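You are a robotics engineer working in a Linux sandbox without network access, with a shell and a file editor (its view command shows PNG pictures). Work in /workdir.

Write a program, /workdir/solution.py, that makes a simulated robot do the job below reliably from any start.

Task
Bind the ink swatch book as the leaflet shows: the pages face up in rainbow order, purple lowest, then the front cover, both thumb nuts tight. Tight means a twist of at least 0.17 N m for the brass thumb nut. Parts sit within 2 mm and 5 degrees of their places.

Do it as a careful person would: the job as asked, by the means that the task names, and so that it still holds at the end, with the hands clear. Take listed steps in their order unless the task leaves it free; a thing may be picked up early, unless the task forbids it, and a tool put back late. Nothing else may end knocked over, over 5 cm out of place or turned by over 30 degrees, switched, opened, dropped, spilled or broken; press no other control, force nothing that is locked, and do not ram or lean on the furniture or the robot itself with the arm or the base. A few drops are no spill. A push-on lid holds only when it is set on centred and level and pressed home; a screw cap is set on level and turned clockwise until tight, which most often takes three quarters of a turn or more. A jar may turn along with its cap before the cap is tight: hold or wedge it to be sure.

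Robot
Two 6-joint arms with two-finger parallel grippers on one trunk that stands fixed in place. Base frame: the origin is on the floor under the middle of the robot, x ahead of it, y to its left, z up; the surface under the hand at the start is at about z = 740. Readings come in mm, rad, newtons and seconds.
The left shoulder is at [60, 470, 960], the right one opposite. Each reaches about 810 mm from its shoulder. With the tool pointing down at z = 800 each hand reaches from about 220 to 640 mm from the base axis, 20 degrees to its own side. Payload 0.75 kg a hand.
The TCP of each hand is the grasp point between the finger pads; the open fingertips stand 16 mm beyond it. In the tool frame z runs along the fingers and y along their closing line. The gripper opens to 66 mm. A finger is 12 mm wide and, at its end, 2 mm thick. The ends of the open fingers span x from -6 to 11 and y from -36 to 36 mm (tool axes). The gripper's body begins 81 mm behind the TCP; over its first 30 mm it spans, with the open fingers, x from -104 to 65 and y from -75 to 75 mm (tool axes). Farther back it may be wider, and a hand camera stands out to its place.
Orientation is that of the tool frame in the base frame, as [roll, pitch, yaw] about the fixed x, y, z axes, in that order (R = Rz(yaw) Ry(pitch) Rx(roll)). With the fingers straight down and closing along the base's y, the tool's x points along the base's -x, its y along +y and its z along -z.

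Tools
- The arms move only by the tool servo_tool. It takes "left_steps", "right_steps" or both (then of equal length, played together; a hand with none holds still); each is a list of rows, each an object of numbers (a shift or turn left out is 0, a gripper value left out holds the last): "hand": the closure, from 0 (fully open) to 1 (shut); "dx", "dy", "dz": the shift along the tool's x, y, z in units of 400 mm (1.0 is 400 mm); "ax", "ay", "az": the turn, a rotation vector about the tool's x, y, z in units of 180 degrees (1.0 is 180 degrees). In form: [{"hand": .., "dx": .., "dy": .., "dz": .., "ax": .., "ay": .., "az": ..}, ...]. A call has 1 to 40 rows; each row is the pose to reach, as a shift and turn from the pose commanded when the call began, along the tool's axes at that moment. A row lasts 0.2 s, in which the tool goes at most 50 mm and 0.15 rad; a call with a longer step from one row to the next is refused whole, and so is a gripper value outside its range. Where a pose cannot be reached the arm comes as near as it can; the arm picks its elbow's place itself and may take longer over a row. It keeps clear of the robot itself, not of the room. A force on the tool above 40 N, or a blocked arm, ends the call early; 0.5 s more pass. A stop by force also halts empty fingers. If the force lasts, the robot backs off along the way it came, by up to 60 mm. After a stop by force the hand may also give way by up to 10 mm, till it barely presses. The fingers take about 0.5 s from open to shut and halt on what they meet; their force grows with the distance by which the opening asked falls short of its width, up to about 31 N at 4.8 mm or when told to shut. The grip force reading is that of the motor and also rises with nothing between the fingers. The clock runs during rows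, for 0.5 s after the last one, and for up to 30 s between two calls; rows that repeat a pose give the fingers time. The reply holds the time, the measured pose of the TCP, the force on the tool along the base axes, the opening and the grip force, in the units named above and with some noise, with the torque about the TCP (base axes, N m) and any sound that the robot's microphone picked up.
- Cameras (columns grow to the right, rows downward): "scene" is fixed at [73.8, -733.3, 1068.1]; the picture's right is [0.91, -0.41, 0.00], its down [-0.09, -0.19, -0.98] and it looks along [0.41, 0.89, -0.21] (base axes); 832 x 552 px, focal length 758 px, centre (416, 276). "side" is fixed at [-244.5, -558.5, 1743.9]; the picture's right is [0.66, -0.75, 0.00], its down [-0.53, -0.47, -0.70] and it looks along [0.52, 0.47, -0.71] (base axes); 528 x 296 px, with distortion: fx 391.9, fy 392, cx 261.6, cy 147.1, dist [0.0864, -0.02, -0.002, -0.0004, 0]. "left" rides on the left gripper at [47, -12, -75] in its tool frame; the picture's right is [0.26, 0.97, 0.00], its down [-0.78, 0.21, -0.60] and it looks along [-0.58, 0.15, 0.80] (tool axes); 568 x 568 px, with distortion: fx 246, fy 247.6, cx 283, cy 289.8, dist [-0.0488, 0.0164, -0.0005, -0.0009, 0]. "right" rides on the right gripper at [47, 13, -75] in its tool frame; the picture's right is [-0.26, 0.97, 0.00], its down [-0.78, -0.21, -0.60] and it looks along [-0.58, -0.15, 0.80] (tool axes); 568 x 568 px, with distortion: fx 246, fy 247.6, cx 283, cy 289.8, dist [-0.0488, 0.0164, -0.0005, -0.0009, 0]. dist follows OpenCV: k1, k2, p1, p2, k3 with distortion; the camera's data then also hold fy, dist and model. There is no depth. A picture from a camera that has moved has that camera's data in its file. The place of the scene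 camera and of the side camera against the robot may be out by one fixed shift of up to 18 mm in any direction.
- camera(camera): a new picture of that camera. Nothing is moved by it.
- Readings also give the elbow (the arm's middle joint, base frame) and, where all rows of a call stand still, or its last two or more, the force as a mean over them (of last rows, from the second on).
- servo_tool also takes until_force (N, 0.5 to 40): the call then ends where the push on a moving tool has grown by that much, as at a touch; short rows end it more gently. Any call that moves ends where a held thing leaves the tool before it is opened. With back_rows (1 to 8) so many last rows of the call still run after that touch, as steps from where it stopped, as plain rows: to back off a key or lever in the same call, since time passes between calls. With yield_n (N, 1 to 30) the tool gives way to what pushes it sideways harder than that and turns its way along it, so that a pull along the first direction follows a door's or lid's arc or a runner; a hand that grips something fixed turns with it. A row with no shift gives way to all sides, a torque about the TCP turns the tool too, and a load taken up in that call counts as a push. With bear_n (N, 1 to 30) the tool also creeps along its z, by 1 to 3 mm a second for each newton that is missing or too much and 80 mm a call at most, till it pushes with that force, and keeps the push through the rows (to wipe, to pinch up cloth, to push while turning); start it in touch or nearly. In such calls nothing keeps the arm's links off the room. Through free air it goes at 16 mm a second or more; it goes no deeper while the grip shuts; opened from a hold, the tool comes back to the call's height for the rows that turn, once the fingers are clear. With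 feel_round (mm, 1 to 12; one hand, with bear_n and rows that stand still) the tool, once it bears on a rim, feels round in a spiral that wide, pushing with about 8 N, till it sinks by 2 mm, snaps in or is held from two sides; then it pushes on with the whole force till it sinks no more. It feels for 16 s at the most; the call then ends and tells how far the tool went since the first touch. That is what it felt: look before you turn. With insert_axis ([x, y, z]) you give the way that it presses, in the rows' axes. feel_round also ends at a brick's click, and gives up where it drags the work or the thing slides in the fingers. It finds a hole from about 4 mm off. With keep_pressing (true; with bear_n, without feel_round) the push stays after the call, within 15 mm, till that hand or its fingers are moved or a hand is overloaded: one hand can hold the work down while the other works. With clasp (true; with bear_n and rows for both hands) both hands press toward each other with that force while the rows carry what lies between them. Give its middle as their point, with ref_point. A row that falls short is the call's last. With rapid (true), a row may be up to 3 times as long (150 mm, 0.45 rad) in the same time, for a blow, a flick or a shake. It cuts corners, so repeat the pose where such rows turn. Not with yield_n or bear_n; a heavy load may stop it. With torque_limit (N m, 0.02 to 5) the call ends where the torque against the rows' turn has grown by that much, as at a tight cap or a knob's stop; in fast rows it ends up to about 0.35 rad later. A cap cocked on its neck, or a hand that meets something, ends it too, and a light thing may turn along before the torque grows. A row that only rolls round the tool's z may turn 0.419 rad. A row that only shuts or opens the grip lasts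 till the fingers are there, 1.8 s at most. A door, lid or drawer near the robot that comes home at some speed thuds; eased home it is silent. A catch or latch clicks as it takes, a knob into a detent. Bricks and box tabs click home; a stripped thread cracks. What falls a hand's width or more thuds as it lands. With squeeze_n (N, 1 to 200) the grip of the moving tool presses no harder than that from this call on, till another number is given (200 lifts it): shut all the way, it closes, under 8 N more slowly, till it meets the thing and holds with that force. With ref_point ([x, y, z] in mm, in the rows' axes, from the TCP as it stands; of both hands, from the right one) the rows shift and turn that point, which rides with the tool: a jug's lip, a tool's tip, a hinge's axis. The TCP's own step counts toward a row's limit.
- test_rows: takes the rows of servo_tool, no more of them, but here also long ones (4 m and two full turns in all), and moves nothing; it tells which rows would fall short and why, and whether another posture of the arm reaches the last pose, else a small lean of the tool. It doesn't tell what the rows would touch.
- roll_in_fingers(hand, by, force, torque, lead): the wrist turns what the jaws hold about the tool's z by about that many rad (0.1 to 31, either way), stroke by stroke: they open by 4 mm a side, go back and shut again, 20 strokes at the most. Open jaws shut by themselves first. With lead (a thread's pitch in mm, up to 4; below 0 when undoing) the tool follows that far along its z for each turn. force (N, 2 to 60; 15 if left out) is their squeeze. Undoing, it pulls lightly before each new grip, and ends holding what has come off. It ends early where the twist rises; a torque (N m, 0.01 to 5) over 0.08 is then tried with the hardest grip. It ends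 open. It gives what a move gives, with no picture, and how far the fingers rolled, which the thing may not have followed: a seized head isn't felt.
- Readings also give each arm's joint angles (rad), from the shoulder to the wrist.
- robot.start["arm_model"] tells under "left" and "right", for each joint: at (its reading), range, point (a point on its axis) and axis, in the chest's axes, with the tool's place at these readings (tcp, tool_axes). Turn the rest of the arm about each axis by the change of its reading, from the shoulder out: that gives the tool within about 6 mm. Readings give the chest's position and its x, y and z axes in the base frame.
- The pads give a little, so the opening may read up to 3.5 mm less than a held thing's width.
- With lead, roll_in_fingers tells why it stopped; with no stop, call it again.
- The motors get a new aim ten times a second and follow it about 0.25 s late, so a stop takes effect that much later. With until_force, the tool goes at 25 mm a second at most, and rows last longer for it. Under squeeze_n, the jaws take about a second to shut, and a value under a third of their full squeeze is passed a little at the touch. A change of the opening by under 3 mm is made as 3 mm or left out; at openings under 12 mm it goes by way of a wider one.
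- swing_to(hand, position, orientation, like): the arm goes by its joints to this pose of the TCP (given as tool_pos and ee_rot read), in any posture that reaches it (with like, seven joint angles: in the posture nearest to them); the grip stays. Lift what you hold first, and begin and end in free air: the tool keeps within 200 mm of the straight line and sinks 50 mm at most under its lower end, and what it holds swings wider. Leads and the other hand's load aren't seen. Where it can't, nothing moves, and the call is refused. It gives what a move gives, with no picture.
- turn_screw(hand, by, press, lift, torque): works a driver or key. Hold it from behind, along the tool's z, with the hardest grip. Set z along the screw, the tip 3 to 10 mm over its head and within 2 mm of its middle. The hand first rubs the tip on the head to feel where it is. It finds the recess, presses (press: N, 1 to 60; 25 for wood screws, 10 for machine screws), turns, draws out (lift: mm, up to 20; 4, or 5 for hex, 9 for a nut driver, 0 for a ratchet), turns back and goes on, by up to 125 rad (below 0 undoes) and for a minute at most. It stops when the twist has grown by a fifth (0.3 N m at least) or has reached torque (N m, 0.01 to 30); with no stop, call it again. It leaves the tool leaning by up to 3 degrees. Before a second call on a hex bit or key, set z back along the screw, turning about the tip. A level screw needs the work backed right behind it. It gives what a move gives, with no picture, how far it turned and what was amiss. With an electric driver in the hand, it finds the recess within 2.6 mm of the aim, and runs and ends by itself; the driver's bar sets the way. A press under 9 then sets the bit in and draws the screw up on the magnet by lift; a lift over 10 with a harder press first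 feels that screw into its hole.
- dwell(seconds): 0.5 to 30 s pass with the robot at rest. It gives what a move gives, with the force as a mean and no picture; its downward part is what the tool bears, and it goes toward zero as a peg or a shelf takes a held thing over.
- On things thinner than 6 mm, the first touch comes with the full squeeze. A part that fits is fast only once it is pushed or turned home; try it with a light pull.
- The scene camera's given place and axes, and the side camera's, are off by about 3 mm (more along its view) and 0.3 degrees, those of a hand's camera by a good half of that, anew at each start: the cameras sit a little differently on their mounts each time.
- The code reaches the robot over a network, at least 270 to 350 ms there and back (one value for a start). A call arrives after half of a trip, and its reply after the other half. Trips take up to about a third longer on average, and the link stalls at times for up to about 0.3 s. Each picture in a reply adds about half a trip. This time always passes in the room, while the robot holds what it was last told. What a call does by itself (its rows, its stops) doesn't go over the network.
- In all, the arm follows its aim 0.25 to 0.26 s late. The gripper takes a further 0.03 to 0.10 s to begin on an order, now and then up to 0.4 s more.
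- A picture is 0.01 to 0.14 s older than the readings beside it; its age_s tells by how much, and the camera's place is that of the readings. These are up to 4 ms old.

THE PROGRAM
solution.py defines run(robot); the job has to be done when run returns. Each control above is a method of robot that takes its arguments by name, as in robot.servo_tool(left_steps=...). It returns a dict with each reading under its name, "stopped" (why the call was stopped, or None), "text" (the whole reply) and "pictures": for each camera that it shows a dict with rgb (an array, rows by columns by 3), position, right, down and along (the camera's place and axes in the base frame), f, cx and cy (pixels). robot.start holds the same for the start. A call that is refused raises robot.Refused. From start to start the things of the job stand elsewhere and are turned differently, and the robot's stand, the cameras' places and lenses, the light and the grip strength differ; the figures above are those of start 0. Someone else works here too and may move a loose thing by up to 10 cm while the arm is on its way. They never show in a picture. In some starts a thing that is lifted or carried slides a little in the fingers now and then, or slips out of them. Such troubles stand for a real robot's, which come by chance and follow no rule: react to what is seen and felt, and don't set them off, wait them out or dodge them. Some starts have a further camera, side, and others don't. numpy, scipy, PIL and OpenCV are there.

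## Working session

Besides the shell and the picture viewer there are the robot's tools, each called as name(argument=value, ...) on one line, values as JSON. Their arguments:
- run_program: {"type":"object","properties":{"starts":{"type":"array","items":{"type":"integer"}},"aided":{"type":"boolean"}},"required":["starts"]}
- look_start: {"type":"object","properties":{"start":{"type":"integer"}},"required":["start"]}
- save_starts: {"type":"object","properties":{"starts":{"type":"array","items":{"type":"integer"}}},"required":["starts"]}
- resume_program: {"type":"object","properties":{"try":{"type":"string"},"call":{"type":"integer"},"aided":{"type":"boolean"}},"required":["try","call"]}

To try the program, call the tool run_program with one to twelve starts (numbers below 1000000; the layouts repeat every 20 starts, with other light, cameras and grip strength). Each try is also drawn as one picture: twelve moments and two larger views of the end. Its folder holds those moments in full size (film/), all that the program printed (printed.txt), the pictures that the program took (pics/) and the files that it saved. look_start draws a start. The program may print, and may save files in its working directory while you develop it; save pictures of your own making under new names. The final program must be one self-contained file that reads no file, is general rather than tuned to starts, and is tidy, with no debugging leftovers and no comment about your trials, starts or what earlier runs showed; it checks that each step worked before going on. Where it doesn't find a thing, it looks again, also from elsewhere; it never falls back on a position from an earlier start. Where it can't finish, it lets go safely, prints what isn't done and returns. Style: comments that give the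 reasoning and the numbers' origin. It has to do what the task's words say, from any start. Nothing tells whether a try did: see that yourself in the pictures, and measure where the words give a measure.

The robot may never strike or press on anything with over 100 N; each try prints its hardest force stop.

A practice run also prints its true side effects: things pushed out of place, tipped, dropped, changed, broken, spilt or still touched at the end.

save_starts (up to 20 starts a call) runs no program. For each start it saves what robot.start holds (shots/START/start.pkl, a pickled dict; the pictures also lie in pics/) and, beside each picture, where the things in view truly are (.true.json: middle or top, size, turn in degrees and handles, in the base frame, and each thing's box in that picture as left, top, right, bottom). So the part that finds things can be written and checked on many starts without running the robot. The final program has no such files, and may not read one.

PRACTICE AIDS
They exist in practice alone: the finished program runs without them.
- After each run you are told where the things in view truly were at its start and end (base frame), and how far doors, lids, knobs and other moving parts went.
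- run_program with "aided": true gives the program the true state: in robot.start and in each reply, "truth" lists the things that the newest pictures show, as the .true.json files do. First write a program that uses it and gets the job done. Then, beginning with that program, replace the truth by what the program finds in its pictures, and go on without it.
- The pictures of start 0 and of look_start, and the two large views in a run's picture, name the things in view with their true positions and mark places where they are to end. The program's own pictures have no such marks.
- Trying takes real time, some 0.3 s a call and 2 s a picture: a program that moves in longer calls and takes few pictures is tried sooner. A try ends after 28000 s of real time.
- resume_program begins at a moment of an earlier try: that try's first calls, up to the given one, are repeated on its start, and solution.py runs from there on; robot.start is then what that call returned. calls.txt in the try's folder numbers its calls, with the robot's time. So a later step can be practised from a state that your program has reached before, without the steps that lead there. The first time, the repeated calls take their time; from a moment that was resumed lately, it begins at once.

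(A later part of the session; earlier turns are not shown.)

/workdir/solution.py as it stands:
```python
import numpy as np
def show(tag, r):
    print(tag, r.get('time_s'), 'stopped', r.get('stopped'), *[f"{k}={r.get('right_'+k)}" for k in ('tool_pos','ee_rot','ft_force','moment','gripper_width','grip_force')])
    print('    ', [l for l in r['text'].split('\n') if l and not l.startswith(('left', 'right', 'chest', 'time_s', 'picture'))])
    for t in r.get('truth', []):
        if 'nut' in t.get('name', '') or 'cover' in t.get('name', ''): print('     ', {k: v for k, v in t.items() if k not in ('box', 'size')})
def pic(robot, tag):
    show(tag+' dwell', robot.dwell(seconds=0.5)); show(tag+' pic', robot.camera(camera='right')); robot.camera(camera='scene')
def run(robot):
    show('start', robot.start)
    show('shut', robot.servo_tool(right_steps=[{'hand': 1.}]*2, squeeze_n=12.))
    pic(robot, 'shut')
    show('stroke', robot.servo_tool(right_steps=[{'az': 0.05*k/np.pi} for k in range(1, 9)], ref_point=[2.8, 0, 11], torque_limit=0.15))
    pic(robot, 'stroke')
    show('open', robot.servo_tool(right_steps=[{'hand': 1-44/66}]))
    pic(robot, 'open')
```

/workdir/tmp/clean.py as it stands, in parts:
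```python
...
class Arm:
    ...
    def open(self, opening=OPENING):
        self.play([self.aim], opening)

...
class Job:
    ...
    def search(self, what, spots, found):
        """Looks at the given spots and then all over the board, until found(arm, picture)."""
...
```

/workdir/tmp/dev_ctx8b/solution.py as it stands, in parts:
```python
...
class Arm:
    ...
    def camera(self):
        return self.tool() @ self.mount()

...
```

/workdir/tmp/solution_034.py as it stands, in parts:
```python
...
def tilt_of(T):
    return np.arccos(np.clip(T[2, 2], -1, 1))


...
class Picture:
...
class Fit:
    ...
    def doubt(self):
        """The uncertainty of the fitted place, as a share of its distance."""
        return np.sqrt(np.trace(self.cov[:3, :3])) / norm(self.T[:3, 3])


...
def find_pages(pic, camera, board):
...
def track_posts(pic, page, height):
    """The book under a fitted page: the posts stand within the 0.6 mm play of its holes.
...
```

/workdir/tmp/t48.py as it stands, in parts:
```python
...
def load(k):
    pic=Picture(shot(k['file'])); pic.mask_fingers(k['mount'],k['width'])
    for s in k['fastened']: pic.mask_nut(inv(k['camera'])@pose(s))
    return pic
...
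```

View /workdir/tmp/a.png

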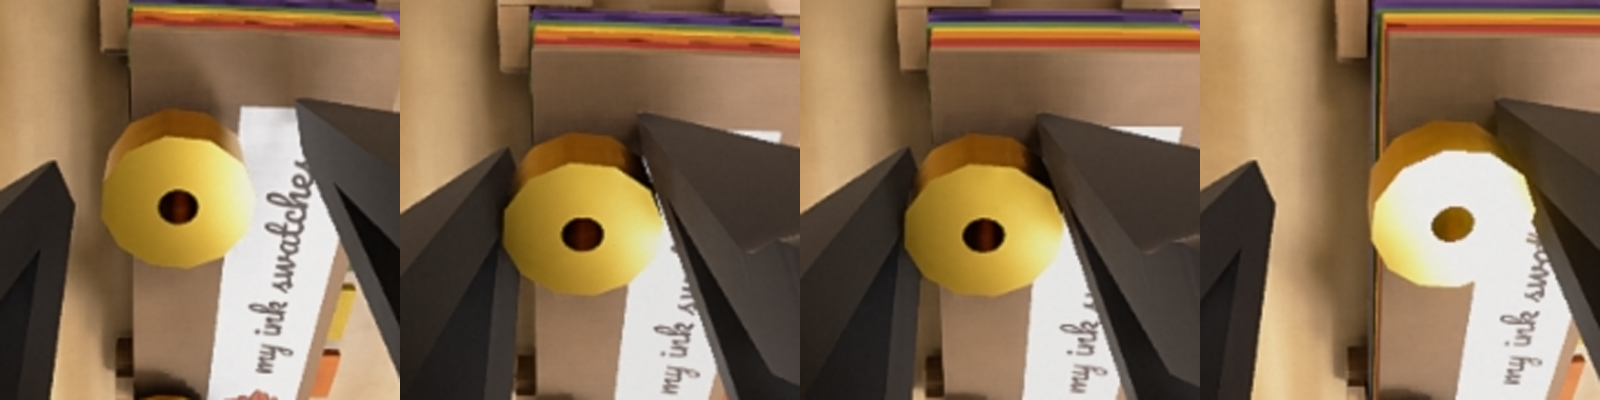

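```bash
cd /workdir; grep -A4 -E "^(start|shut|stroke|open) 1" runs/035_start309/printed.txt | cut -c1-170; grep -n "TIP\b.*=\|TIP_HALF *=" dev/*.py | head; sed -n '/FASTEN/,$p' runs/032_start207/dbg.txt | sed -n '30,75p' | cut -c1-230
```

```text
start 1188.2 stopped None tool_pos=[383.9, -3.4, 807.6] ee_rot=[3.129, -0.007, -1.277] ft_force=[-0.8, -0.5, 1.4] moment=[-0.09, 0.07, 0.01] gripper_width=43.7 grip_force
     ['taken']
      {'name': 'front cover', 'centre': [369.0, 37.0, 785.0], 'yaw': -90.0, 'tilt': 0, 'foot_top_z': [784.0, 787.0]}
      {'name': 'brass thumb nut', 'centre': [385.0, -4.0, 799.0], 'yaw': 160.0, 'tilt': 0, 'foot_top_z': [792.0, 806.0]}
      {'name': 'brass thumb nut', 'centre': [384.0, 76.0, 794.0], 'yaw': -107.0, 'tilt': 0, 'foot_top_z': [787.0, 801.0]}
--
shut 1190.9 stopped None tool_pos=[384.5, -5.2, 802.6] ee_rot=[3.126, -0.014, -1.281] ft_force=[1.1, 3.2, 5.5] moment=[-0.17, 0.16, -0.01] gripper_width=23.2 grip_force=9
     []
      {'name': 'front cover', 'centre': [369.0, 36.0, 785.0], 'yaw': -90.0, 'tilt': 0, 'foot_top_z': [784.0, 787.0]}
      {'name': 'brass thumb nut', 'centre': [384.0, -4.0, 799.0], 'yaw': 160.0, 'tilt': 0, 'foot_top_z': [792.0, 806.0]}
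      {'name': 'brass thumb nut', 'centre': [384.0, 76.0, 794.0], 'yaw': -107.0, 'tilt': 0, 'foot_top_z': [787.0, 801.0]}
--
stroke 1194.3 stopped stopped in row 3 (right hand): the torque grew by the amount asked; the commanded pose is now the measured one tool_pos=[384.6, -5.3, 802.6] ee_rot=
     ['stopped in row 3 (right hand): the torque grew by the amount asked; the commanded pose is now the measured one']
      {'name': 'front cover', 'centre': [369.0, 37.0, 785.0], 'yaw': -90.0, 'tilt': 0, 'foot_top_z': [784.0, 787.0]}
      {'name': 'brass thumb nut', 'centre': [384.0, -4.0, 799.0], 'yaw': 159.0, 'tilt': 0, 'foot_top_z': [792.0, 806.0]}
      {'name': 'brass thumb nut', 'centre': [384.0, 76.0, 794.0], 'yaw': -107.0, 'tilt': 0, 'foot_top_z': [787.0, 801.0]}
--
open 1197.6 stopped None tool_pos=[389.2, -5.4, 804.6] ee_rot=[3.14, -0.012, -1.307] ft_force=[4.4, 2.8, 0.7] moment=[0.02, -0.07, -0.02] gripper_width=43.4 grip_force=0.
     []
      {'name': 'front cover', 'centre': [365.0, 34.0, 787.0], 'yaw': -90.0, 'tilt': 4, 'foot_top_z': [784.0, 791.0]}
      {'name': 'brass thumb nut', 'centre': [379.0, -7.0, 802.0], 'yaw': 160.0, 'tilt': 4, 'foot_top_z': [794.0, 810.0]}
      {'name': 'brass thumb nut', 'centre': [380.0, 73.0, 797.0], 'yaw': -108.0, 'tilt': 4, 'foot_top_z': [789.0, 805.0]}
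dev/a_vision.py:179:TIP, TIP_HALF = np.array([3.35, 0., 16.]), 4.75  # middle and half width of the fingers' ends
dev/b_arm.py:184:    def approach(self, T, tolerance=np.inf, points=(TIP,), onward=np.zeros(6)):
[ 721.2] FASTEN [14. 40.  0.] [531.09 127.69 803.06]
[ 727.7]   approach left [533.21 126.14 851.1 ] x 1 miss [ 0.03  1.59 -1.54 -0.01  0.08 -0.08] lag [  0.35  21.63 -10.31  -8.75   7.84   1.3 ] #349 F [-2.8, 1.9, -0.3] M [-0.08, -0.04, -0.02] w 44.1 g 0.1
[ 729.0]    #351 picture left
[ 729.0]   nut_on (array([ 1.17, -0.11,  5.94]), 'in tool', array([-2.91, -0.88, 31.79]))
[ 730.6]   open went [ 0.1 -0.   0.  -0.   0.   0. ] #352 F [-3.3, 3.3, 0.3] M [-0.03, 0.02, -0.01] w 44.1 g 0.0
[ 741.8]   approach left [533.58 128.4  812.11] x 3 miss [-0.09  0.5  -1.34 -0.09  0.06 -0.18] lag [-1.77 21.83 -4.97 -4.48  6.14 -1.34] #355 F [1.8, -0.9, 1.4] M [0.09, 0.07, 0.02] w 44.1 g 0.1
[ 743.1]    #357 picture left
[ 743.1]   nut_on (array([ 0.64, -0.32,  6.49]), 'in tool', array([-0.75, -1.55, -6.51]))
[ 746.3]   shut went [-0.3  -1.59 -0.91 -0.23  0.17 -0.  ] #358 F [4.1, -3.2, 2.9] M [0.06, 0.09, -0.07] w 22.8 g 9.8
[ 753.1]    #359 servo_tool ['stopped in row 26 (left hand): the torque grew by the amount asked; the commanded pose is now the measured one']
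[ 753.1]   stroke stopped in row 26 (l [532.61 127.09 805.83] q-aim [0. 0. 0. 0. 0. 0.] #359 F [1.8, -0.4, -0.8] M [0.05, 0.08, -0.04] w 21.0 g 9.1
[ 754.3]   open went [-0.7  -0.7   0.39 -0.05 -0.03 -0.  ] #360 F [0.2, 0.1, 1.1] M [-0.01, 0.08, 0.01] w 44.1 g 0.1
[ 759.8]   approach left [533.41 128.5  812.1 ] x 1 miss [ 0.18 -0.49 -0.21  0.28 -0.    0.01] lag [-2.33 19.79 -1.16 -3.28  3.5  -2.13] #361 F [-0.4, 0.1, 0.9] M [0.05, 0.0, 0.0] w 44.1 g 0.1
[ 761.1]    #363 picture left
[ 761.1]   nut_on (array([ 1.03, -0.81,  6.11]), 'in tool', array([-1.2 , -0.99, -5.3 ]))
[ 764.4]   shut went [-0.79 -0.7  -1.81 -0.12  0.21 -0.12] #364 F [-1.1, -1.0, 1.5] M [0.04, 0.03, 0.03] w 24.1 g 9.7
[ 773.2]   stroke None [532.3  127.1  805.46] q-aim [ 0.31 -6.09 -3.69 -2.68 -6.58  9.79] #365 F [6.2, -5.0, 7.7] M [0.1, 0.05, 0.04] w 22.8 g 9.6
[ 775.3]   open went [ 3.57  1.58  2.7  -0.19 -0.7   0.24] #366 F [1.7, 0.4, -0.8] M [-0.04, -0.1, 0.01] w 43.8 g 0.1
[ 781.6]   approach left [533.8  128.2  812.11] x 1 miss [-0.6  -0.09 -1.03  0.28 -0.    0.01] lag [-2.96 19.15 -0.94 -2.07  3.04 -2.99] #367 F [0.0, -1.0, 1.9] M [0.03, 0.03, -0.02] w 43.8 g 0.0
[ 782.9]    #369 picture left
[ 782.9]   nut_on (array([-1.01,  0.  ,  5.98]), 'in tool', array([ 0.4 ,  0.2 , -5.51]))
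[ 786.2]   shut went [-1.67  0.31 -3.9   0.    0.42  0.  ] #370 F [-5.3, 3.4, -0.2] M [-0.09, -0.17, 0.03] w 22.4 g 9.8
[ 789.0]    #371 servo_tool ['stopped in row 8 (left hand): the torque grew by the amount asked; the commanded pose is now the measured one']
[ 789.0]   stroke stopped in row 8 (le [532.33 128.01 805.67] q-aim [0. 0. 0. 0. 0. 0.] #371 F [-0.7, 0.1, 0.2] M [-0.02, 0.03, -0.04] w 22.4 g 10.3
[ 790.2]   open went [ 0.6   1.09  0.21  0.06 -0.06  0.  ] #372 F [0.8, -0.5, -0.5] M [0.02, 0.04, 0.0] w 44.4 g 0.0
[ 797.9]   approach left [533.57 128.4  812.11] x 2 miss [ 0.41  0.39  1.96  0.07 -0.32 -0.  ] lag [-3.29 22.   -7.63  1.81  5.89 -4.05] #374 F [0.6, -1.2, 2.4] M [0.03, 0.08, 0.0] w 44.4 g 0.0
[ 799.2]    #376 picture left
[ 799.2]   nut_on (array([-0.89, -0.71,  5.78]), 'in tool', array([ 1.67, -0.88, -2.56]))
[ 802.4]   shut went [-1.47 -0.28 -4.58  0.12  0.63 -0.05] #377 F [-3.0, 2.4, 0.2] M [-0.03, -0.07, 0.02] w 22.8 g 10.0
[ 810.9]   stroke None [529.59 125.5  806.64] q-aim [ 4.24 -8.68  2.03 -0.29 -0.95 14.09] #378 F [-2.7, 0.6, 0.0] M [-0.07, -0.02, 0.05] w 22.8 g 9.5
[ 812.1]   open went [ 0.89  1.7   0.93  0.28  0.02 -0.45] #379 F [-5.5, 4.6, -0.3] M [-0.02, -0.06, 0.01] w 43.8 g 0.0
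[ 822.0]   approach left [533.48 128.31 812.11] x 2 miss [ 0.41  1.08 -0.43  0.07 -0.1   0.12] lag [-1.99 19.51  1.38  3.21  1.11 -8.65] #381 F [0.5, 0.1, 0.9] M [0.03, 0.08, -0.01] w 43.8 g 0.0
[ 823.4]    #383 picture left
[ 823.4]   nut_on (array([-1.7 ,  0.03,  5.35]), 'in tool', array([ 1.78, -0.26, -4.52]))
[ 826.5]   shut went [-1.87 -0.58 -3.98  0.28  0.5  -0.5 ] #384 F [-0.1, -0.5, -0.2] M [0.04, 0.1, 0.0] w 23.8 g 9.8
[ 836.2]   stroke None [530.09 125.59 805.52] q-aim [ 1.33 -7.7  -2.98  1.88 -2.75 11.51] #385 F [1.6, -0.7, 6.6] M [0.02, -0.02, 0.06] w 22.8 g 10.3
[ 838.2]   open went [ 0.1   0.1   0.1   0.   -0.05 -0.17] #386 F [0.2, -0.4, 0.0] M [-0.01, 0.02, 0.0] w 43.8 g 0.1
[ 844.5]   approach left [532.93 128.42 812.1 ] x 1 miss [-0.54 -0.42 -1.02 -0.02  0.23 -0.25] lag [-2.04 18.36  2.61  2.36  0.12 -7.25] #387 F [2.3, -1.4, 1.4] M [0.01, 0.1, 0.02] w 43.8 g 0.1
[ 845.8]    #389 picture left
[ 845.8]   nut_on (array([-1.75,  0.23,  5.27]), 'in tool', array([ 0.36,  0.55, -4.97]))
[ 849.0]   shut went [-0.36  0.4  -4.41  0.03 -0.11 -0.12] #390 F [1.2, -1.8, 1.6] M [-0.04, -0.04, 0.0] w 23.8 g 9.5
[ 857.5]   stroke None [529.3  125.3  806.23] q-aim [ 1.98 -9.33 -1.63 -0.31 -2.84  9.09] #391 F [2.8, -1.9, 3.2] M [0.09, 0.09, 0.01] w 22.8 g 9.6
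[ 859.5]   open went [ 0.5   0.2  -0.3   0.   -0.11 -0.23] #392 F [0.0, -0.3, 0.2] M [0.02, 0.04, -0.02] w 43.8 g 0.0
[ 865.8]   approach left [532.88 128.51 812.09] x 1 miss [-0.41 -0.81  0.58 -0.01  0.19 -0.25] lag [-2.3  17.22  5.5   1.67 -2.45 -5.97] #393 F [0.6, -0.7, 1.2] M [0.03, 0.08, -0.01] w 43.8 g 0.0
[ 867.1]    #395 picture left
[ 867.1]   nut_on (array([-1.78,  0.31,  5.09]), 'in tool', array([ 0.07,  0.66, -3.1 ]))
```

```bash
cd /workdir; cat > tmp/exp_head.py <<'E'
import numpy as np
def show(tag, r):
    print(tag, r.get('time_s'), 'stopped', (r.get('stopped') or '')[:60], *[f"{k}={r.get('right_'+k)}" for k in ('tool_pos','ee_rot','ft_force','moment','gripper_width')])
    print('      ', [(t['name'][:9], t['centre'], t['yaw'], t['tilt']) for t in r.get('truth', []) if 'nut' in t.get('name', '') or 'back' in t.get('name', '')])
def shut(robot): show('shut', robot.servo_tool(right_steps=[{'hand': 1.}]*2, squeeze_n=12.))
def opn(robot): show('open', robot.servo_tool(right_steps=[{'hand': 1-44/66}]))
def turn(robot, n, s=1, **k): show(f'turn {s*n}', robot.servo_tool(right_steps=[{'az': s*0.05*k/np.pi} for k in range(1, n+1)], ref_point=[2.8, 0, 11], **k))
def look(robot): show('look', robot.dwell(seconds=0.5)); robot.camera(camera='right')
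E
cat tmp/exp_head.py > solution.py; cat >> solution.py <<'E'
def run(robot):
    shut(robot); opn(robot); look(robot)
    shut(robot); turn(robot, 8, torque_limit=0.15); turn(robot, 5, -1); opn(robot); look(robot)
E
```

```text
(no output)
```

resume_program(try="034_start309", call=485, aided=true)

```text
start 309: the program ran to its end; ended at 1207 s after 10 calls; force stops 0; side effects: sb cover is still touched; sb nut0 is still touched; picture: runs/036_start309/film.png
truly, at the start (base frame, mm): purple swatch page middle [366.0, -155.0, 761.0], turned -90.0 degrees; blue swatch page middle [454.0, 225.0, 761.0], turned -90.0 degrees; green swatch page middle [278.0, -155.0, 761.0], turned -90.0 degrees; yellow swatch page middle [278.0, 225.0, 761.0], turned -90.0 degrees; orange swatch page middle [454.0, -155.0, 761.0], turned -90.0 degrees; red swatch page middle [366.0, 225.0, 761.0], turned -90.0 degrees; front cover middle [462.0, 35.0, 761.0], turned -90.0 degrees; brass thumb nut middle [282.0, 75.0, 757.0], turned -90.0 degrees; brass thumb nut middle [282.0, -5.0, 757.0], turned -90.0 degrees; back cover with posts middle [370.0, 35.0, 780.0], turned -90.0 degrees; swatch book board middle [370.0, 35.0, 753.0], turned -90.0 degrees; leaflet middle [651.0, 78.0, 873.0], turned -94.0 degrees; leaf-stamped t-shirt middle [398.0, -406.0, 770.0], its own corners (two of the hem, then the upper outer ends) [[417.0, -358.0, 742.0], [412.0, -423.0, 741.0], [415.0, -490.0, 741.0], [359.0, -344.0, 741.0]], the middle of its top edge [387.0, -459.0, 767.0], 21% lying open
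truly, at the end (base frame, mm): purple swatch page middle [359.0, 30.0, 769.0], turned -90.0 degrees; blue swatch page middle [359.0, 31.0, 772.0], turned -90.0 degrees; green swatch page middle [359.0, 30.0, 775.0], turned -90.0 degrees; yellow swatch page middle [358.0, 31.0, 778.0], turned -90.0 degrees; orange swatch page middle [358.0, 31.0, 781.0], turned -90.0 degrees; red swatch page middle [358.0, 31.0, 784.0], turned -90.0 degrees; front cover middle [362.0, 31.0, 787.0], turned -91.0 degrees; brass thumb nut middle [376.0, -10.0, 801.0], turned 174.0 degrees; brass thumb nut middle [377.0, 70.0, 797.0], turned -108.0 degrees; back cover with posts middle [363.0, 30.0, 782.0], turned -90.0 degrees; swatch book board middle [364.0, 31.0, 753.0], turned -90.0 degrees; leaflet middle [651.0, 78.0, 873.0], turned -94.0 degrees; leaf-stamped t-shirt middle [398.0, -406.0, 770.0], its own corners (two of the hem, then the upper outer ends) [[417.0, -358.0, 742.0], [412.0, -423.0, 741.0], [415.0, -490.0, 741.0], [359.0, -344.0, 741.0]], the middle of its top edge [387.0, -459.0, 767.0], 21% lying open
hut 1190.9 stopped  tool_pos=[384.3, -5.2, 802.5] ee_rot=[3.126, -0.014, -1.281] ft_force=[3.1, 2.8, 5.3] moment=[-0.2, 0.18, 0.02] gripper_width=23.2
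       [('brass thu', [384.0, -4.0, 799.0], 160.0, 0), ('brass thu', [384.0, 76.0, 794.0], -107.0, 0), ('back cove', [370.0, 36.0, 780.0], -90.0, 0)]
open 1192.5 stopped  tool_pos=[388.7, -5.3, 804.5] ee_rot=[3.136, -0.011, -1.285] ft_force=[5.8, 3.6, 0.0] moment=[-0.06, -0.06, 0.03] gripper_width=43.7
       [('brass thu', [379.0, -7.0, 802.0], 161.0, 4), ('brass thu', [380.0, 73.0, 797.0], -108.0, 4), ('back cove', [366.0, 33.0, 782.0], -91.0, 4)]
look 1193.8 stopped  tool_pos=[388.8, -5.3, 804.6] ee_rot=[3.136, -0.011, -1.285] ft_force=[4.7, 4.2, 0.0] moment=[-0.08, -0.03, 0.04] gripper_width=43.7
       [('brass thu', [379.0, -7.0, 802.0], 161.0, 4), ('brass thu', [380.0, 73.0, 797.0], -108.0, 4), ('back cove', [366.0, 33.0, 782.0], -90.0, 4)]
shut 1200.7 stopped  tool_pos=[382.5, -6.4, 802.2] ee_rot=[3.119, -0.021, -1.283] ft_force=[-2.9, -4.0, 1.0] moment=[-0.01, 0.15, -0.06] gripper_width=23.2
       [('brass thu', [382.0, -6.0, 799.0], 160.0, 0), ('brass thu', [383.0, 74.0, 794.0], -108.0, 0), ('back cove', [368.0, 34.0, 780.0], -90.0, 0)]
turn 8 1202.0 stopped stopped in row 3 (right hand): the torque grew by the amount tool_pos=[382.7, -6.6, 802.2] ee_rot=[3.119, -0.021, -1.309] ft_force=[-1.4, -2.0, 0.1] moment=[0.15, 0.02, -0.15] gripper_width=22.9
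       [('brass thu', [382.0, -6.0, 799.0], 160.0, 0), ('brass thu', [383.0, 74.0, 794.0], -108.0, 0), ('back cove', [368.0, 34.0, 780.0], -90.0, 0)]
turn -5 1203.8 stopped  tool_pos=[382.7, -6.5, 802.2] ee_rot=[3.116, -0.016, -1.066] ft_force=[2.6, 3.9, 4.0] moment=[-0.02, 0.02, -0.19] gripper_width=22.6
       [('brass thu', [382.0, -6.0, 799.0], 174.0, 0), ('brass thu', [382.0, 74.0, 794.0], -107.0, 0), ('back cove', [368.0, 34.0, 780.0], -90.0, 0)]
open 1205.4 stopped  tool_pos=[385.5, -6.0, 803.7] ee_rot=[3.124, -0.014, -1.066] ft_force=[3.9, 4.1, -0.7] moment=[-0.01, -0.06, 0.02] gripper_width=42.8
       [('brass thu', [376.0, -10.0, 801.0], 174.0, 2), ('brass thu', [377.0, 70.0, 797.0], -108.0, 2), ('back cove', [363.0, 30.0, 782.0], -90.0, 2)]
look 1206.7 stopped  tool_pos=[385.5, -5.9, 803.7] ee_rot=[3.124, -0.014, -1.066] ft_force=[3.7, 3.5, -0.4] moment=[0.0, -0.06, -0.03] gripper_width=43.1
       [('brass thu', [376.0, -10.0, 801.0], 174.0, 2), ('brass thu', [377.0, 70.0, 797.0], -108.0, 2), ('back cove', [363.0, 30.0, 782.0], -90.0, 2)]
```

```bash
cd /workdir; cat runs/036_start309/printed.txt | cut -c1-230
```

```text
shut 1190.9 stopped  tool_pos=[384.3, -5.2, 802.5] ee_rot=[3.126, -0.014, -1.281] ft_force=[3.1, 2.8, 5.3] moment=[-0.2, 0.18, 0.02] gripper_width=23.2
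       [('brass thu', [384.0, -4.0, 799.0], 160.0, 0), ('brass thu', [384.0, 76.0, 794.0], -107.0, 0), ('back cove', [370.0, 36.0, 780.0], -90.0, 0)]
open 1192.5 stopped  tool_pos=[388.7, -5.3, 804.5] ee_rot=[3.136, -0.011, -1.285] ft_force=[5.8, 3.6, 0.0] moment=[-0.06, -0.06, 0.03] gripper_width=43.7
       [('brass thu', [379.0, -7.0, 802.0], 161.0, 4), ('brass thu', [380.0, 73.0, 797.0], -108.0, 4), ('back cove', [366.0, 33.0, 782.0], -91.0, 4)]
look 1193.8 stopped  tool_pos=[388.8, -5.3, 804.6] ee_rot=[3.136, -0.011, -1.285] ft_force=[4.7, 4.2, 0.0] moment=[-0.08, -0.03, 0.04] gripper_width=43.7
       [('brass thu', [379.0, -7.0, 802.0], 161.0, 4), ('brass thu', [380.0, 73.0, 797.0], -108.0, 4), ('back cove', [366.0, 33.0, 782.0], -90.0, 4)]
shut 1200.7 stopped  tool_pos=[382.5, -6.4, 802.2] ee_rot=[3.119, -0.021, -1.283] ft_force=[-2.9, -4.0, 1.0] moment=[-0.01, 0.15, -0.06] gripper_width=23.2
       [('brass thu', [382.0, -6.0, 799.0], 160.0, 0), ('brass thu', [383.0, 74.0, 794.0], -108.0, 0), ('back cove', [368.0, 34.0, 780.0], -90.0, 0)]
turn 8 1202.0 stopped stopped in row 3 (right hand): the torque grew by the amount tool_pos=[382.7, -6.6, 802.2] ee_rot=[3.119, -0.021, -1.309] ft_force=[-1.4, -2.0, 0.1] moment=[0.15, 0.02, -0.15] gripper_width=22.9
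       [('brass thu', [382.0, -6.0, 799.0], 160.0, 0), ('brass thu', [383.0, 74.0, 794.0], -108.0, 0), ('back cove', [368.0, 34.0, 780.0], -90.0, 0)]
turn -5 1203.8 stopped  tool_pos=[382.7, -6.5, 802.2] ee_rot=[3.116, -0.016, -1.066] ft_force=[2.6, 3.9, 4.0] moment=[-0.02, 0.02, -0.19] gripper_width=22.6
       [('brass thu', [382.0, -6.0, 799.0], 174.0, 0), ('brass thu', [382.0, 74.0, 794.0], -107.0, 0), ('back cove', [368.0, 34.0, 780.0], -90.0, 0)]
open 1205.4 stopped  tool_pos=[385.5, -6.0, 803.7] ee_rot=[3.124, -0.014, -1.066] ft_force=[3.9, 4.1, -0.7] moment=[-0.01, -0.06, 0.02] gripper_width=42.8
       [('brass thu', [376.0, -10.0, 801.0], 174.0, 2), ('brass thu', [377.0, 70.0, 797.0], -108.0, 2), ('back cove', [363.0, 30.0, 782.0], -90.0, 2)]
look 1206.7 stopped  tool_pos=[385.5, -5.9, 803.7] ee_rot=[3.124, -0.014, -1.066] ft_force=[3.7, 3.5, -0.4] moment=[0.0, -0.06, -0.03] gripper_width=43.1
       [('brass thu', [376.0, -10.0, 801.0], 174.0, 2), ('brass thu', [377.0, 70.0, 797.0], -108.0, 2), ('back cove', [363.0, 30.0, 782.0], -90.0, 2)]
```

```bash
cd /workdir; cat tmp/exp_head.py > solution.py; cat >> solution.py <<'E'
def run(robot):
    def redo(up, back=0.):
        show('up', robot.servo_tool(right_steps=[{'dz': -z/400, 'az': back*f/np.pi} for z, f in ((12,0),(24,0),(30,.2),(30,.4),(30,.6),(30,.8),(30,1),(30,1),(up+15,1),(up+9,1),(up+4.5,1),(up,1),(up,1))]))
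    redo(4.)
    for i in range(4):
        shut(robot); turn(robot, 30, torque_limit=0.15); opn(robot); look(robot)
        redo(0., -1.5)
E
```

```text
(no output)
```

resume_program(try="034_start309", call=485, aided=true)

```text
start 309: the program crashed; ended at 1206 s after 7 calls; force stops 0; side effects: none; picture: runs/037_start309/film.png
truly, at the start (base frame, mm): purple swatch page middle [366.0, -155.0, 761.0], turned -90.0 degrees; blue swatch page middle [454.0, 225.0, 761.0], turned -90.0 degrees; green swatch page middle [278.0, -155.0, 761.0], turned -90.0 degrees; yellow swatch page middle [278.0, 225.0, 761.0], turned -90.0 degrees; orange swatch page middle [454.0, -155.0, 761.0], turned -90.0 degrees; red swatch page middle [366.0, 225.0, 761.0], turned -90.0 degrees; front cover middle [462.0, 35.0, 761.0], turned -90.0 degrees; brass thumb nut middle [282.0, 75.0, 757.0], turned -90.0 degrees; brass thumb nut middle [282.0, -5.0, 757.0], turned -90.0 degrees; back cover with posts middle [370.0, 35.0, 780.0], turned -90.0 degrees; swatch book board middle [370.0, 35.0, 753.0], turned -90.0 degrees; leaflet middle [651.0, 78.0, 873.0], turned -94.0 degrees; leaf-stamped t-shirt middle [398.0, -406.0, 770.0], its own corners (two of the hem, then the upper outer ends) [[417.0, -358.0, 742.0], [412.0, -423.0, 741.0], [415.0, -490.0, 741.0], [359.0, -344.0, 741.0]], the middle of its top edge [387.0, -459.0, 767.0], 21% lying open
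truly, at the end (base frame, mm): purple swatch page middle [366.0, 35.0, 767.0], turned -90.0 degrees; blue swatch page middle [366.0, 36.0, 770.0], turned -90.0 degrees; green swatch page middle [366.0, 36.0, 773.0], turned -90.0 degrees; yellow swatch page middle [365.0, 36.0, 776.0], turned -90.0 degrees; orange swatch page middle [365.0, 36.0, 779.0], turned -90.0 degrees; red swatch page middle [365.0, 37.0, 782.0], turned -90.0 degrees; front cover middle [369.0, 37.0, 785.0], turned -90.0 degrees; brass thumb nut middle [385.0, -4.0, 799.0], turned 76.0 degrees; brass thumb nut middle [385.0, 76.0, 794.0], turned -107.0 degrees; back cover with posts middle [370.0, 36.0, 780.0], turned -90.0 degrees; swatch book board middle [370.0, 35.0, 753.0], turned -90.0 degrees; leaflet middle [651.0, 78.0, 873.0], turned -94.0 degrees; leaf-stamped t-shirt middle [398.0, -406.0, 770.0], its own corners (two of the hem, then the upper outer ends) [[417.0, -358.0, 742.0], [412.0, -423.0, 741.0], [415.0, -490.0, 741.0], [359.0, -344.0, 741.0]], the middle of its top edge [387.0, -459.0, 767.0], 21% lying open
.8, 810.3] ee_rot=[3.126, -0.01, -1.28] ft_force=[0.5, 0.7, 2.2] moment=[-0.04, 0.08, 0.0] gripper_width=43.7
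       [('brass thu', [385.0, -4.0, 799.0], 160.0, 0), ('brass thu', [384.0, 76.0, 794.0], -107.0, 0), ('back cove', [370.0, 36.0, 780.0], -90.0, 0)]
shut 1194.3 stopped  tool_pos=[384.4, -4.6, 808.9] ee_rot=[3.124, -0.016, -1.281] ft_force=[1.7, 1.3, 6.8] moment=[-0.09, 0.08, -0.06] gripper_width=24.2
       [('brass thu', [384.0, -4.0, 799.0], 160.0, 0), ('brass thu', [384.0, 76.0, 794.0], -108.0, 0), ('back cove', [370.0, 36.0, 780.0], -90.0, 0)]
turn 30 1201.6 stopped  tool_pos=[386.0, -4.6, 808.4] ee_rot=[-3.129, -0.017, -2.779] ft_force=[-1.6, -2.8, 2.9] moment=[0.03, 0.05, 0.0] gripper_width=23.9
       [('brass thu', [385.0, -4.0, 799.0], 76.0, 0), ('brass thu', [385.0, 76.0, 794.0], -107.0, 0), ('back cove', [370.0, 36.0, 780.0], -90.0, 0)]
open 1203.6 stopped  tool_pos=[386.0, -4.5, 808.5] ee_rot=[-3.129, -0.017, -2.78] ft_force=[-2.0, -1.6, -0.4] moment=[0.05, -0.05, -0.04] gripper_width=44.0
       [('brass thu', [385.0, -4.0, 799.0], 76.0, 0), ('brass thu', [385.0, 76.0, 794.0], -107.0, 0), ('back cove', [370.0, 36.0, 780.0], -90.0, 0)]
look 1204.9 stopped  tool_pos=[386.0, -4.5, 808.7] ee_rot=[-3.129, -0.017, -2.78] ft_force=[-1.3, -1.2, -0.2] moment=[0.05, -0.05, 0.0] gripper_width=44.0
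       [('brass thu', [385.0, -4.0, 799.0], 76.0, 0), ('brass thu', [385.0, 76.0, 794.0], -107.0, 0), ('back cove', [370.0, 36.0, 780.0], -90.0, 0)]
Traceback (most recent call last):
  File "solution.py", line 15, in run
    redo(0., -1.5)
    ~~~~^^^^^^^^^^
  File "solution.py", line 11, in redo
    show('up', robot.servo_tool(right_steps=[{'dz': -z/400, 'az': back*f/np.pi} for z, f in ((12,0),(24,0),(30,.2),(30,.4),(30,.6),(30,.8),(30,1),(30,1),(up+15,1),(up+9,1),(up+4.5,1),(up,1),(up,1))]))
               ~~~~~~~~~~~~~~~~^^^^^^^^^^^^^^^^^^^^^^^^^^^^^^^^^^^^^^^^^^^^^^^^^^^^^^^^^^^^^^^^^^^^^^^^^^^^^^^^^^^^^^^^^^^^^^^^^^^^^^^^^^^^^^^^^^^^^^^^^^^^^^^^^^^^^^^^^^^^^^^^^^^^^^^^^^^^^^^^^^^^^^^^
Refused: row 3 steps farther than a row can; nothing moved
```

```bash
cd /workdir; cat runs/037_start309/printed.txt | cut -c1-230; cat > tmp/t61.py <<'E'
import re,glob,numpy as np
rows=[]
for f in sorted(glob.glob('runs/03[23]*/dbg.txt')):
    aim=None
    for l in open(f):
        m=re.search(r'approach \w+ \[(.*?)\] x \d+ miss \[(.*?)\]',l)
        if m: aim=float(m.group(1).split()[2]); miss=float(m.group(2).split()[2]); h=None; sh=None
        m=re.search(r'nut_on \(array\(\[(.*?)\]',l)
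        if m: h=float(m.group(1).split(',')[2])
        m=re.search(r'shut went \[(.*?)\].* w ([\d.]+) g ([\d.]+)',l)
        if m and aim: sh=float(m.group(1).split()[2]); w=float(m.group(2)); g=float(m.group(3))
        m=re.search(r'stroke (None|stopped.{13}) \[(.*?)\].* w ([\d.]+)',l)
        if m and h is not None and sh is not None:
            rows.append((h,miss,miss+sh,float(m.group(2).split()[2])-aim,w,float(m.group(3)),g,m.group(1)!='None')); sh=None
R=np.array(rows); print(len(R))
for name,c in (('landing',1),('after shut',2),('after stroke',3)):
    print(name,np.percentile(R[R[:,6]<14,c],[0,1,5,25,50,75,95,99,100]).round(1))
print('hard', np.percentile(R[R[:,6]>=14,2],[0,1,5,25,50,75,95,99,100]).round(1), np.percentile(R[R[:,6]>=14,3],[0,1,5,25,50,75,95,99,100]).round(1))
for lo in range(-1,8):
    S=R[(R[:,0]>=lo)&(R[:,0]<lo+1)&(R[:,6]<14)]
    if len(S): print('h',lo,len(S),'shut<-5:',(S[:,2]<-5).sum(),'stroke<-5:',(S[:,3]<-5).sum(),'stopped',S[:,7].sum(),'minw',S[:,4].min(),S[:,5].min())
E
python3 tmp/t61.py
```

```text
up 1191.7 stopped  tool_pos=[384.0, -3.8, 810.3] ee_rot=[3.126, -0.01, -1.28] ft_force=[0.5, 0.7, 2.2] moment=[-0.04, 0.08, 0.0] gripper_width=43.7
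       [('brass thu', [385.0, -4.0, 799.0], 160.0, 0), ('brass thu', [384.0, 76.0, 794.0], -107.0, 0), ('back cove', [370.0, 36.0, 780.0], -90.0, 0)]
shut 1194.3 stopped  tool_pos=[384.4, -4.6, 808.9] ee_rot=[3.124, -0.016, -1.281] ft_force=[1.7, 1.3, 6.8] moment=[-0.09, 0.08, -0.06] gripper_width=24.2
       [('brass thu', [384.0, -4.0, 799.0], 160.0, 0), ('brass thu', [384.0, 76.0, 794.0], -108.0, 0), ('back cove', [370.0, 36.0, 780.0], -90.0, 0)]
turn 30 1201.6 stopped  tool_pos=[386.0, -4.6, 808.4] ee_rot=[-3.129, -0.017, -2.779] ft_force=[-1.6, -2.8, 2.9] moment=[0.03, 0.05, 0.0] gripper_width=23.9
       [('brass thu', [385.0, -4.0, 799.0], 76.0, 0), ('brass thu', [385.0, 76.0, 794.0], -107.0, 0), ('back cove', [370.0, 36.0, 780.0], -90.0, 0)]
open 1203.6 stopped  tool_pos=[386.0, -4.5, 808.5] ee_rot=[-3.129, -0.017, -2.78] ft_force=[-2.0, -1.6, -0.4] moment=[0.05, -0.05, -0.04] gripper_width=44.0
       [('brass thu', [385.0, -4.0, 799.0], 76.0, 0), ('brass thu', [385.0, 76.0, 794.0], -107.0, 0), ('back cove', [370.0, 36.0, 780.0], -90.0, 0)]
look 1204.9 stopped  tool_pos=[386.0, -4.5, 808.7] ee_rot=[-3.129, -0.017, -2.78] ft_force=[-1.3, -1.2, -0.2] moment=[0.05, -0.05, 0.0] gripper_width=44.0
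       [('brass thu', [385.0, -4.0, 799.0], 76.0, 0), ('brass thu', [385.0, 76.0, 794.0], -107.0, 0), ('back cove', [370.0, 36.0, 780.0], -90.0, 0)]
Traceback (most recent call last):
  File "solution.py", line 15, in run
    redo(0., -1.5)
    ~~~~^^^^^^^^^^
  File "solution.py", line 11, in redo
    show('up', robot.servo_tool(right_steps=[{'dz': -z/400, 'az': back*f/np.pi} for z, f in ((12,0),(24,0),(30,.2),(30,.4),(30,.6),(30,.8),(30,1),(30,1),(up+15,1),(up+9,1),(up+4.5,1),(up,1),(up,1))]))
               ~~~~~~~~~~~~~~~~^^^^^^^^^^^^^^^^^^^^^^^^^^^^^^^^^^^^^^^^^^^^^^^^^^^^^^^^^^^^^^^^^^^^^^^^^^^^^^^^^^^^^^^^^^^^^^^^^^^^^^^^^^^^^^^^^^^^^^^^^^^^^^^^^^^^^^^^^^^^^^^^^^^^^^^^^^^^^^^^^^^^^^^^
Refused: row 3 steps farther than a row can; nothing moved
702
landing [-2.8 -1.7 -1.  -0.4  0.1  0.5  1.3  1.9  2.9]
after shut [-5.4 -4.7 -3.8 -2.2 -1.6 -0.9 -0.2  0.3  1.6]
after stroke [-6.6 -6.3 -5.5 -3.8 -2.9 -2.2 -1.5 -1.  -0.3]
hard [-2.4 -2.2 -1.6 -0.9 -0.4  0.2  1.   1.3  1.4] [-2.9 -2.8 -2.5 -1.5 -1.  -0.5  0.3  0.7  0.9]
h 0 27 shut<-5: 0 stroke<-5: 4 stopped 16.0 minw 22.6 22.1
h 1 86 shut<-5: 0 stroke<-5: 5 stopped 18.0 minw 22.9 22.4
h 2 108 shut<-5: 1 stroke<-5: 8 stopped 2.0 minw 22.6 22.4
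h 3 109 shut<-5: 1 stroke<-5: 8 stopped 2.0 minw 22.4 22.4
h 4 104 shut<-5: 0 stroke<-5: 13 stopped 2.0 minw 22.8 22.4
h 5 106 shut<-5: 1 stroke<-5: 10 stopped 4.0 minw 22.4 22.4
h 6 91 shut<-5: 0 stroke<-5: 7 stopped 2.0 minw 22.6 21.0
h 7 18 shut<-5: 0 stroke<-5: 0 stopped 0.0 minw 22.8 22.4
```

```bash
cd /workdir; sed -n '/^def find_pages/,/^def find_nuts/p' dev/a_vision.py | head -190
```

```text
def find_pages(pic, camera, board):
    found, tried = {}, []
    for T in label_guesses(pic, camera, board + PAGE_TOP):
        sight = unit(apply(T, (-8, 0, 0)))
        if (any(norm(sight - unit(apply(f.T, (-8, 0, 0)))) < 0.03 for f in found.values())
                or sum(norm(sight - s) < 0.02 and T[:3, 0] @ x > 0 for s, x in tried) > 1):
            continue
        tried.append((sight, T[:3, 0]))
        fit = Fit(pic, T, page_edges())
        name = page_name(pic, fit)
        if name is None or abs((camera @ fit.T)[2, 3] - board - 20) > 50:
            continue
        # The leaflet's drawings fit the model too, but they lie on white paper.
        around = pic.colours(fit.T, box(-36, 36, -75, 75, ANY, 6)[:, :3]) / label_white(pic, fit.T)
        if np.mean(around.min(1) > 0.85) < 0.2 and (name not in found or fit.share > found[name].share):
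            found[name] = fit
    return found


def track_page(pic, guess, name):
    """Fits a page that should be within about 8 mm of a guess; None if it is not."""
    E = page_edges(name)
    for wide in (False, True):
        if wide:
            shifts = lattice(range(-6, 7, 2), range(-12, 13, 2), range(-6, 7, 3))
            guess = guess @ pose(shifts[np.argmax(sweep(pic, guess, E[::2], shifts, 1.3))])
        fit = Fit(pic, guess, E, (12, 8, 5, 3, 2, 2))
        if page_name(pic, fit) == name:
            return fit
    return None


def track_book(pic, guess):
    E = book_edges(inv(guess)[:3, 3])
    shifts = lattice(np.arange(-6, 7, 1.5), np.arange(-6, 7, 1.5), range(-6, 7, 3))
    guess = guess @ pose(shifts[np.argmax(sweep(pic, guess, E, shifts, 1.3))])
    fit = Fit(pic, guess, E, (4, 3, 2, 2), (1e3, 1e3, 5., .01, .01, 1.))
    return fit if fit.share > 0.65 and fit.seen > 130 else None


def track_posts(pic, page, height):
    """The book under a fitted page: the posts stand within the 0.6 mm play of its holes.

    The posts' lowest 4 mm stand against the dark holes and are left out.
    """
    guess = page.T @ pose(-UP * height)
    E = np.vstack([post_edges(inv(guess)[:3, 3], height + 4, hole) for hole in HOLES])
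    fit = Fit(pic, guess, E, (3, 2, 2), (.6, .6, .05, .001, .001, .005))
    fit.cov += page.cov
    return fit


def find_book(pic, camera, board, middle):
    """Sweeps an upright post over the board, then fits the book to pairs of them 80 mm apart."""
    spots = lattice(range(-150, 151, 2), range(-150, 151, 2), [0])
    origin = inv(camera) @ pose((*middle, board + BOOK_TOP))
    eye = inv(origin)[:3, 3]
    side = 6 * np.cross(UP, unit((eye - spots) * (1, 1, 0)))[:, None]
    axis = spots[:, None] + np.outer(np.linspace(2, POST_H - 2, 7), UP)
    blue = np.where(pic.free > 0, blueness(pic.img), 0)
    left, post, right = (pic.sample(pic.project(apply(origin, axis + s * side)), blue) for s in (-1, 0, 1))
    score = (np.clip(np.minimum(left, right) - post, 0, 0.3) * (post > 0)).mean(1)
    posts = []
    while len(posts) < 6 and score.max() > 0.08:
        posts.append(spots[score.argmax()])
        score[norm(spots - posts[-1]) < 12] = 0
    fits = []
    for a, b in product(posts, repeat=2):
        if abs(norm(a - b) - 80) < 12:
            guess = flat((a + b) / 2, np.arctan2(b[0] - a[0], a[1] - b[1])) @ pose((-HOLES[0, 0], 0, 0))
            fits.append(track_book(pic, origin @ guess))
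    return max(filter(None, fits), key=lambda f: f.share, default=None)


NUT_PARTS = np.array([np.vstack([ring(-UP * h, r, ANY)[:, :3] for h in span])
                      for r, span in ((NUT_R, (0, KNURL_H)), (BOSS_R, (KNURL_H, NUT_H)))])
NUT_CORE = NUT_WAIST + 0.8 * (NUT_PARTS.reshape(-1, 3) - NUT_WAIST)  # points well inside its outline


def track_nut(pic, guess, span, tilt=.02):
    """Fits a nut within span mm across the picture and about tilt rad of a guess."""
    side = np.arange(-span, span + .1, 0.75)
    shifts = lattice(side, side, [0]) @ guess[:3, :3]
    uv = pic.project(apply(guess, shifts[:, None] + NUT_CORE))
    brass = ((blueness(pic.sample(uv)) < 0.5) | ~pic.shows(uv)).mean(1)
    edges = sweep(pic, guess, nut_edges(inv(guess)[:3, 3]), shifts, 0.8)
    guess = guess @ pose(shifts[np.argmax(brass + edges)])
    fit = max((Fit(pic, T, nut_edges(inv(T)[:3, 3]), (3, 2.5, 2, 2), (4., 4., 4., tilt, tilt, .2))
               for T in (guess, guess @ flat(UP * 0, 15 * DEG))), key=lambda f: f.share)
    fit.T = fit.T @ flat(UP * 0, -yaw_of(inv(guess) @ fit.T))  # only the fit cares where the corners are
    body = pic.colours(fit.T, NUT_CORE)
    clear = fit.share > 0.7 and fit.seen > 18 and len(body) > 15
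    return fit if clear and np.median(blueness(body)) < 0.5 else None


# A nut that has fallen may lie any way: upright, upside down, askew or on its rim.
LIES = [rot(UP * turn * DEG) @ rot((0, tilt * DEG, 0))
        for tilt, step in ((0, 360), (180, 360), (30, 60), (90, 30), (60, 45), (120, 45), (150, 60))
        for turn in range(0, 360, step)]


def fallen(nut):
    """A slighter tilt is hard to tell from none, and the fingers take such a nut as it is."""
    return tilt_of(nut) > 22 * DEG


def overlap(pic, T):
    """How far a nut's silhouette and the brass round it cover each other: 0.9 at best, 0.7 for a tab."""
    shape = np.zeros(pic.free.shape, np.uint8)
    for part in NUT_PARTS:
        cv2.fillConvexPoly(shape, cv2.convexHull(np.int32(pic.project(apply(T, part)).round())), 1)
    near = cv2.dilate(shape, np.ones((9, 9))) * pic.free > 0
    blue, inside = blueness(pic.img[near]), shape[near] > 0
    if min(inside.sum(), (~inside).sum()) < 20:
        return 0.
    brass = blue < (np.median(blue[inside]) + np.median(blue[~inside])) / 2
    return (brass & inside).sum() / (brass | inside).sum()


def nut_at(pic, camera, waist, expected=LIES[0], span=4.5):
    """Fits a nut near a place in whichever way it lies.

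    Seen along the axis, the ways look much alike, so the expected one gets a head start.
    A highlight spoils the overlap; an upright nut is told from a tab by its edges alone.
    """
    best, record = None, 0.
    for k, R in enumerate([expected] + LIES):
        tilt = .02 if abs(R[2, 2]) > 0.99 else .1
        fit = track_nut(pic, inv(camera) @ pose(waist, R) @ pose(-NUT_WAIST), span, tilt)
        fit = fit and track_nut(pic, fit.T, 0., tilt)  # once more: other edges show in the fitted lie
        score = fit.share * overlap(pic, fit.T) + 0.05 * (k == 0) if fit else 0.
        if score > record and (score > 0.68 or R[2, 2] > 0.99 and fit.seen > 30):
            best, record = fit, score
        if k == 0 and record > 0.87:
            break
    return best


def find_nuts(pic, camera, book):
```

```bash
cd /workdir; cat > tmp/t62.py <<'E'
import sys,json,cv2,numpy as np,importlib.util,glob
spec=importlib.util.spec_from_file_location('s',sys.argv[1]); s=importlib.util.module_from_spec(spec); spec.loader.exec_module(s)
np.set_printoptions(precision=1,suppress=True)
for f in sys.argv[2:]:
    shot=json.load(open(f[:-4]+'.json')); shot['rgb']=cv2.imread(f)[...,::-1]
    pic=s.Picture(shot); cam=pic.given
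    pic.free[(pic.img.max(-1)<45)]=0
    fits=s.find_pages(pic,cam,750.)
    for n,fit in fits.items():
        T=cam@fit.T; p=s.track_posts(pic,fit,21.)
        print(f.split('/')[-1],n,T[:3,3],'tilt',round(np.degrees(s.tilt_of(T))),'share',round(fit.share,2),'doubt',round(fit.doubt(),4),'posts',p and (cam@p.T)[:3,3])
E
python3 tmp/t62.py tmp/solution_034.py $(ls runs/034_start309/pics/*.png | awk -F'[/_]' '{print $(NF-1), $0}' | sort -n | tail -30 | cut -d' ' -f2)
```

```text
(no output)
```

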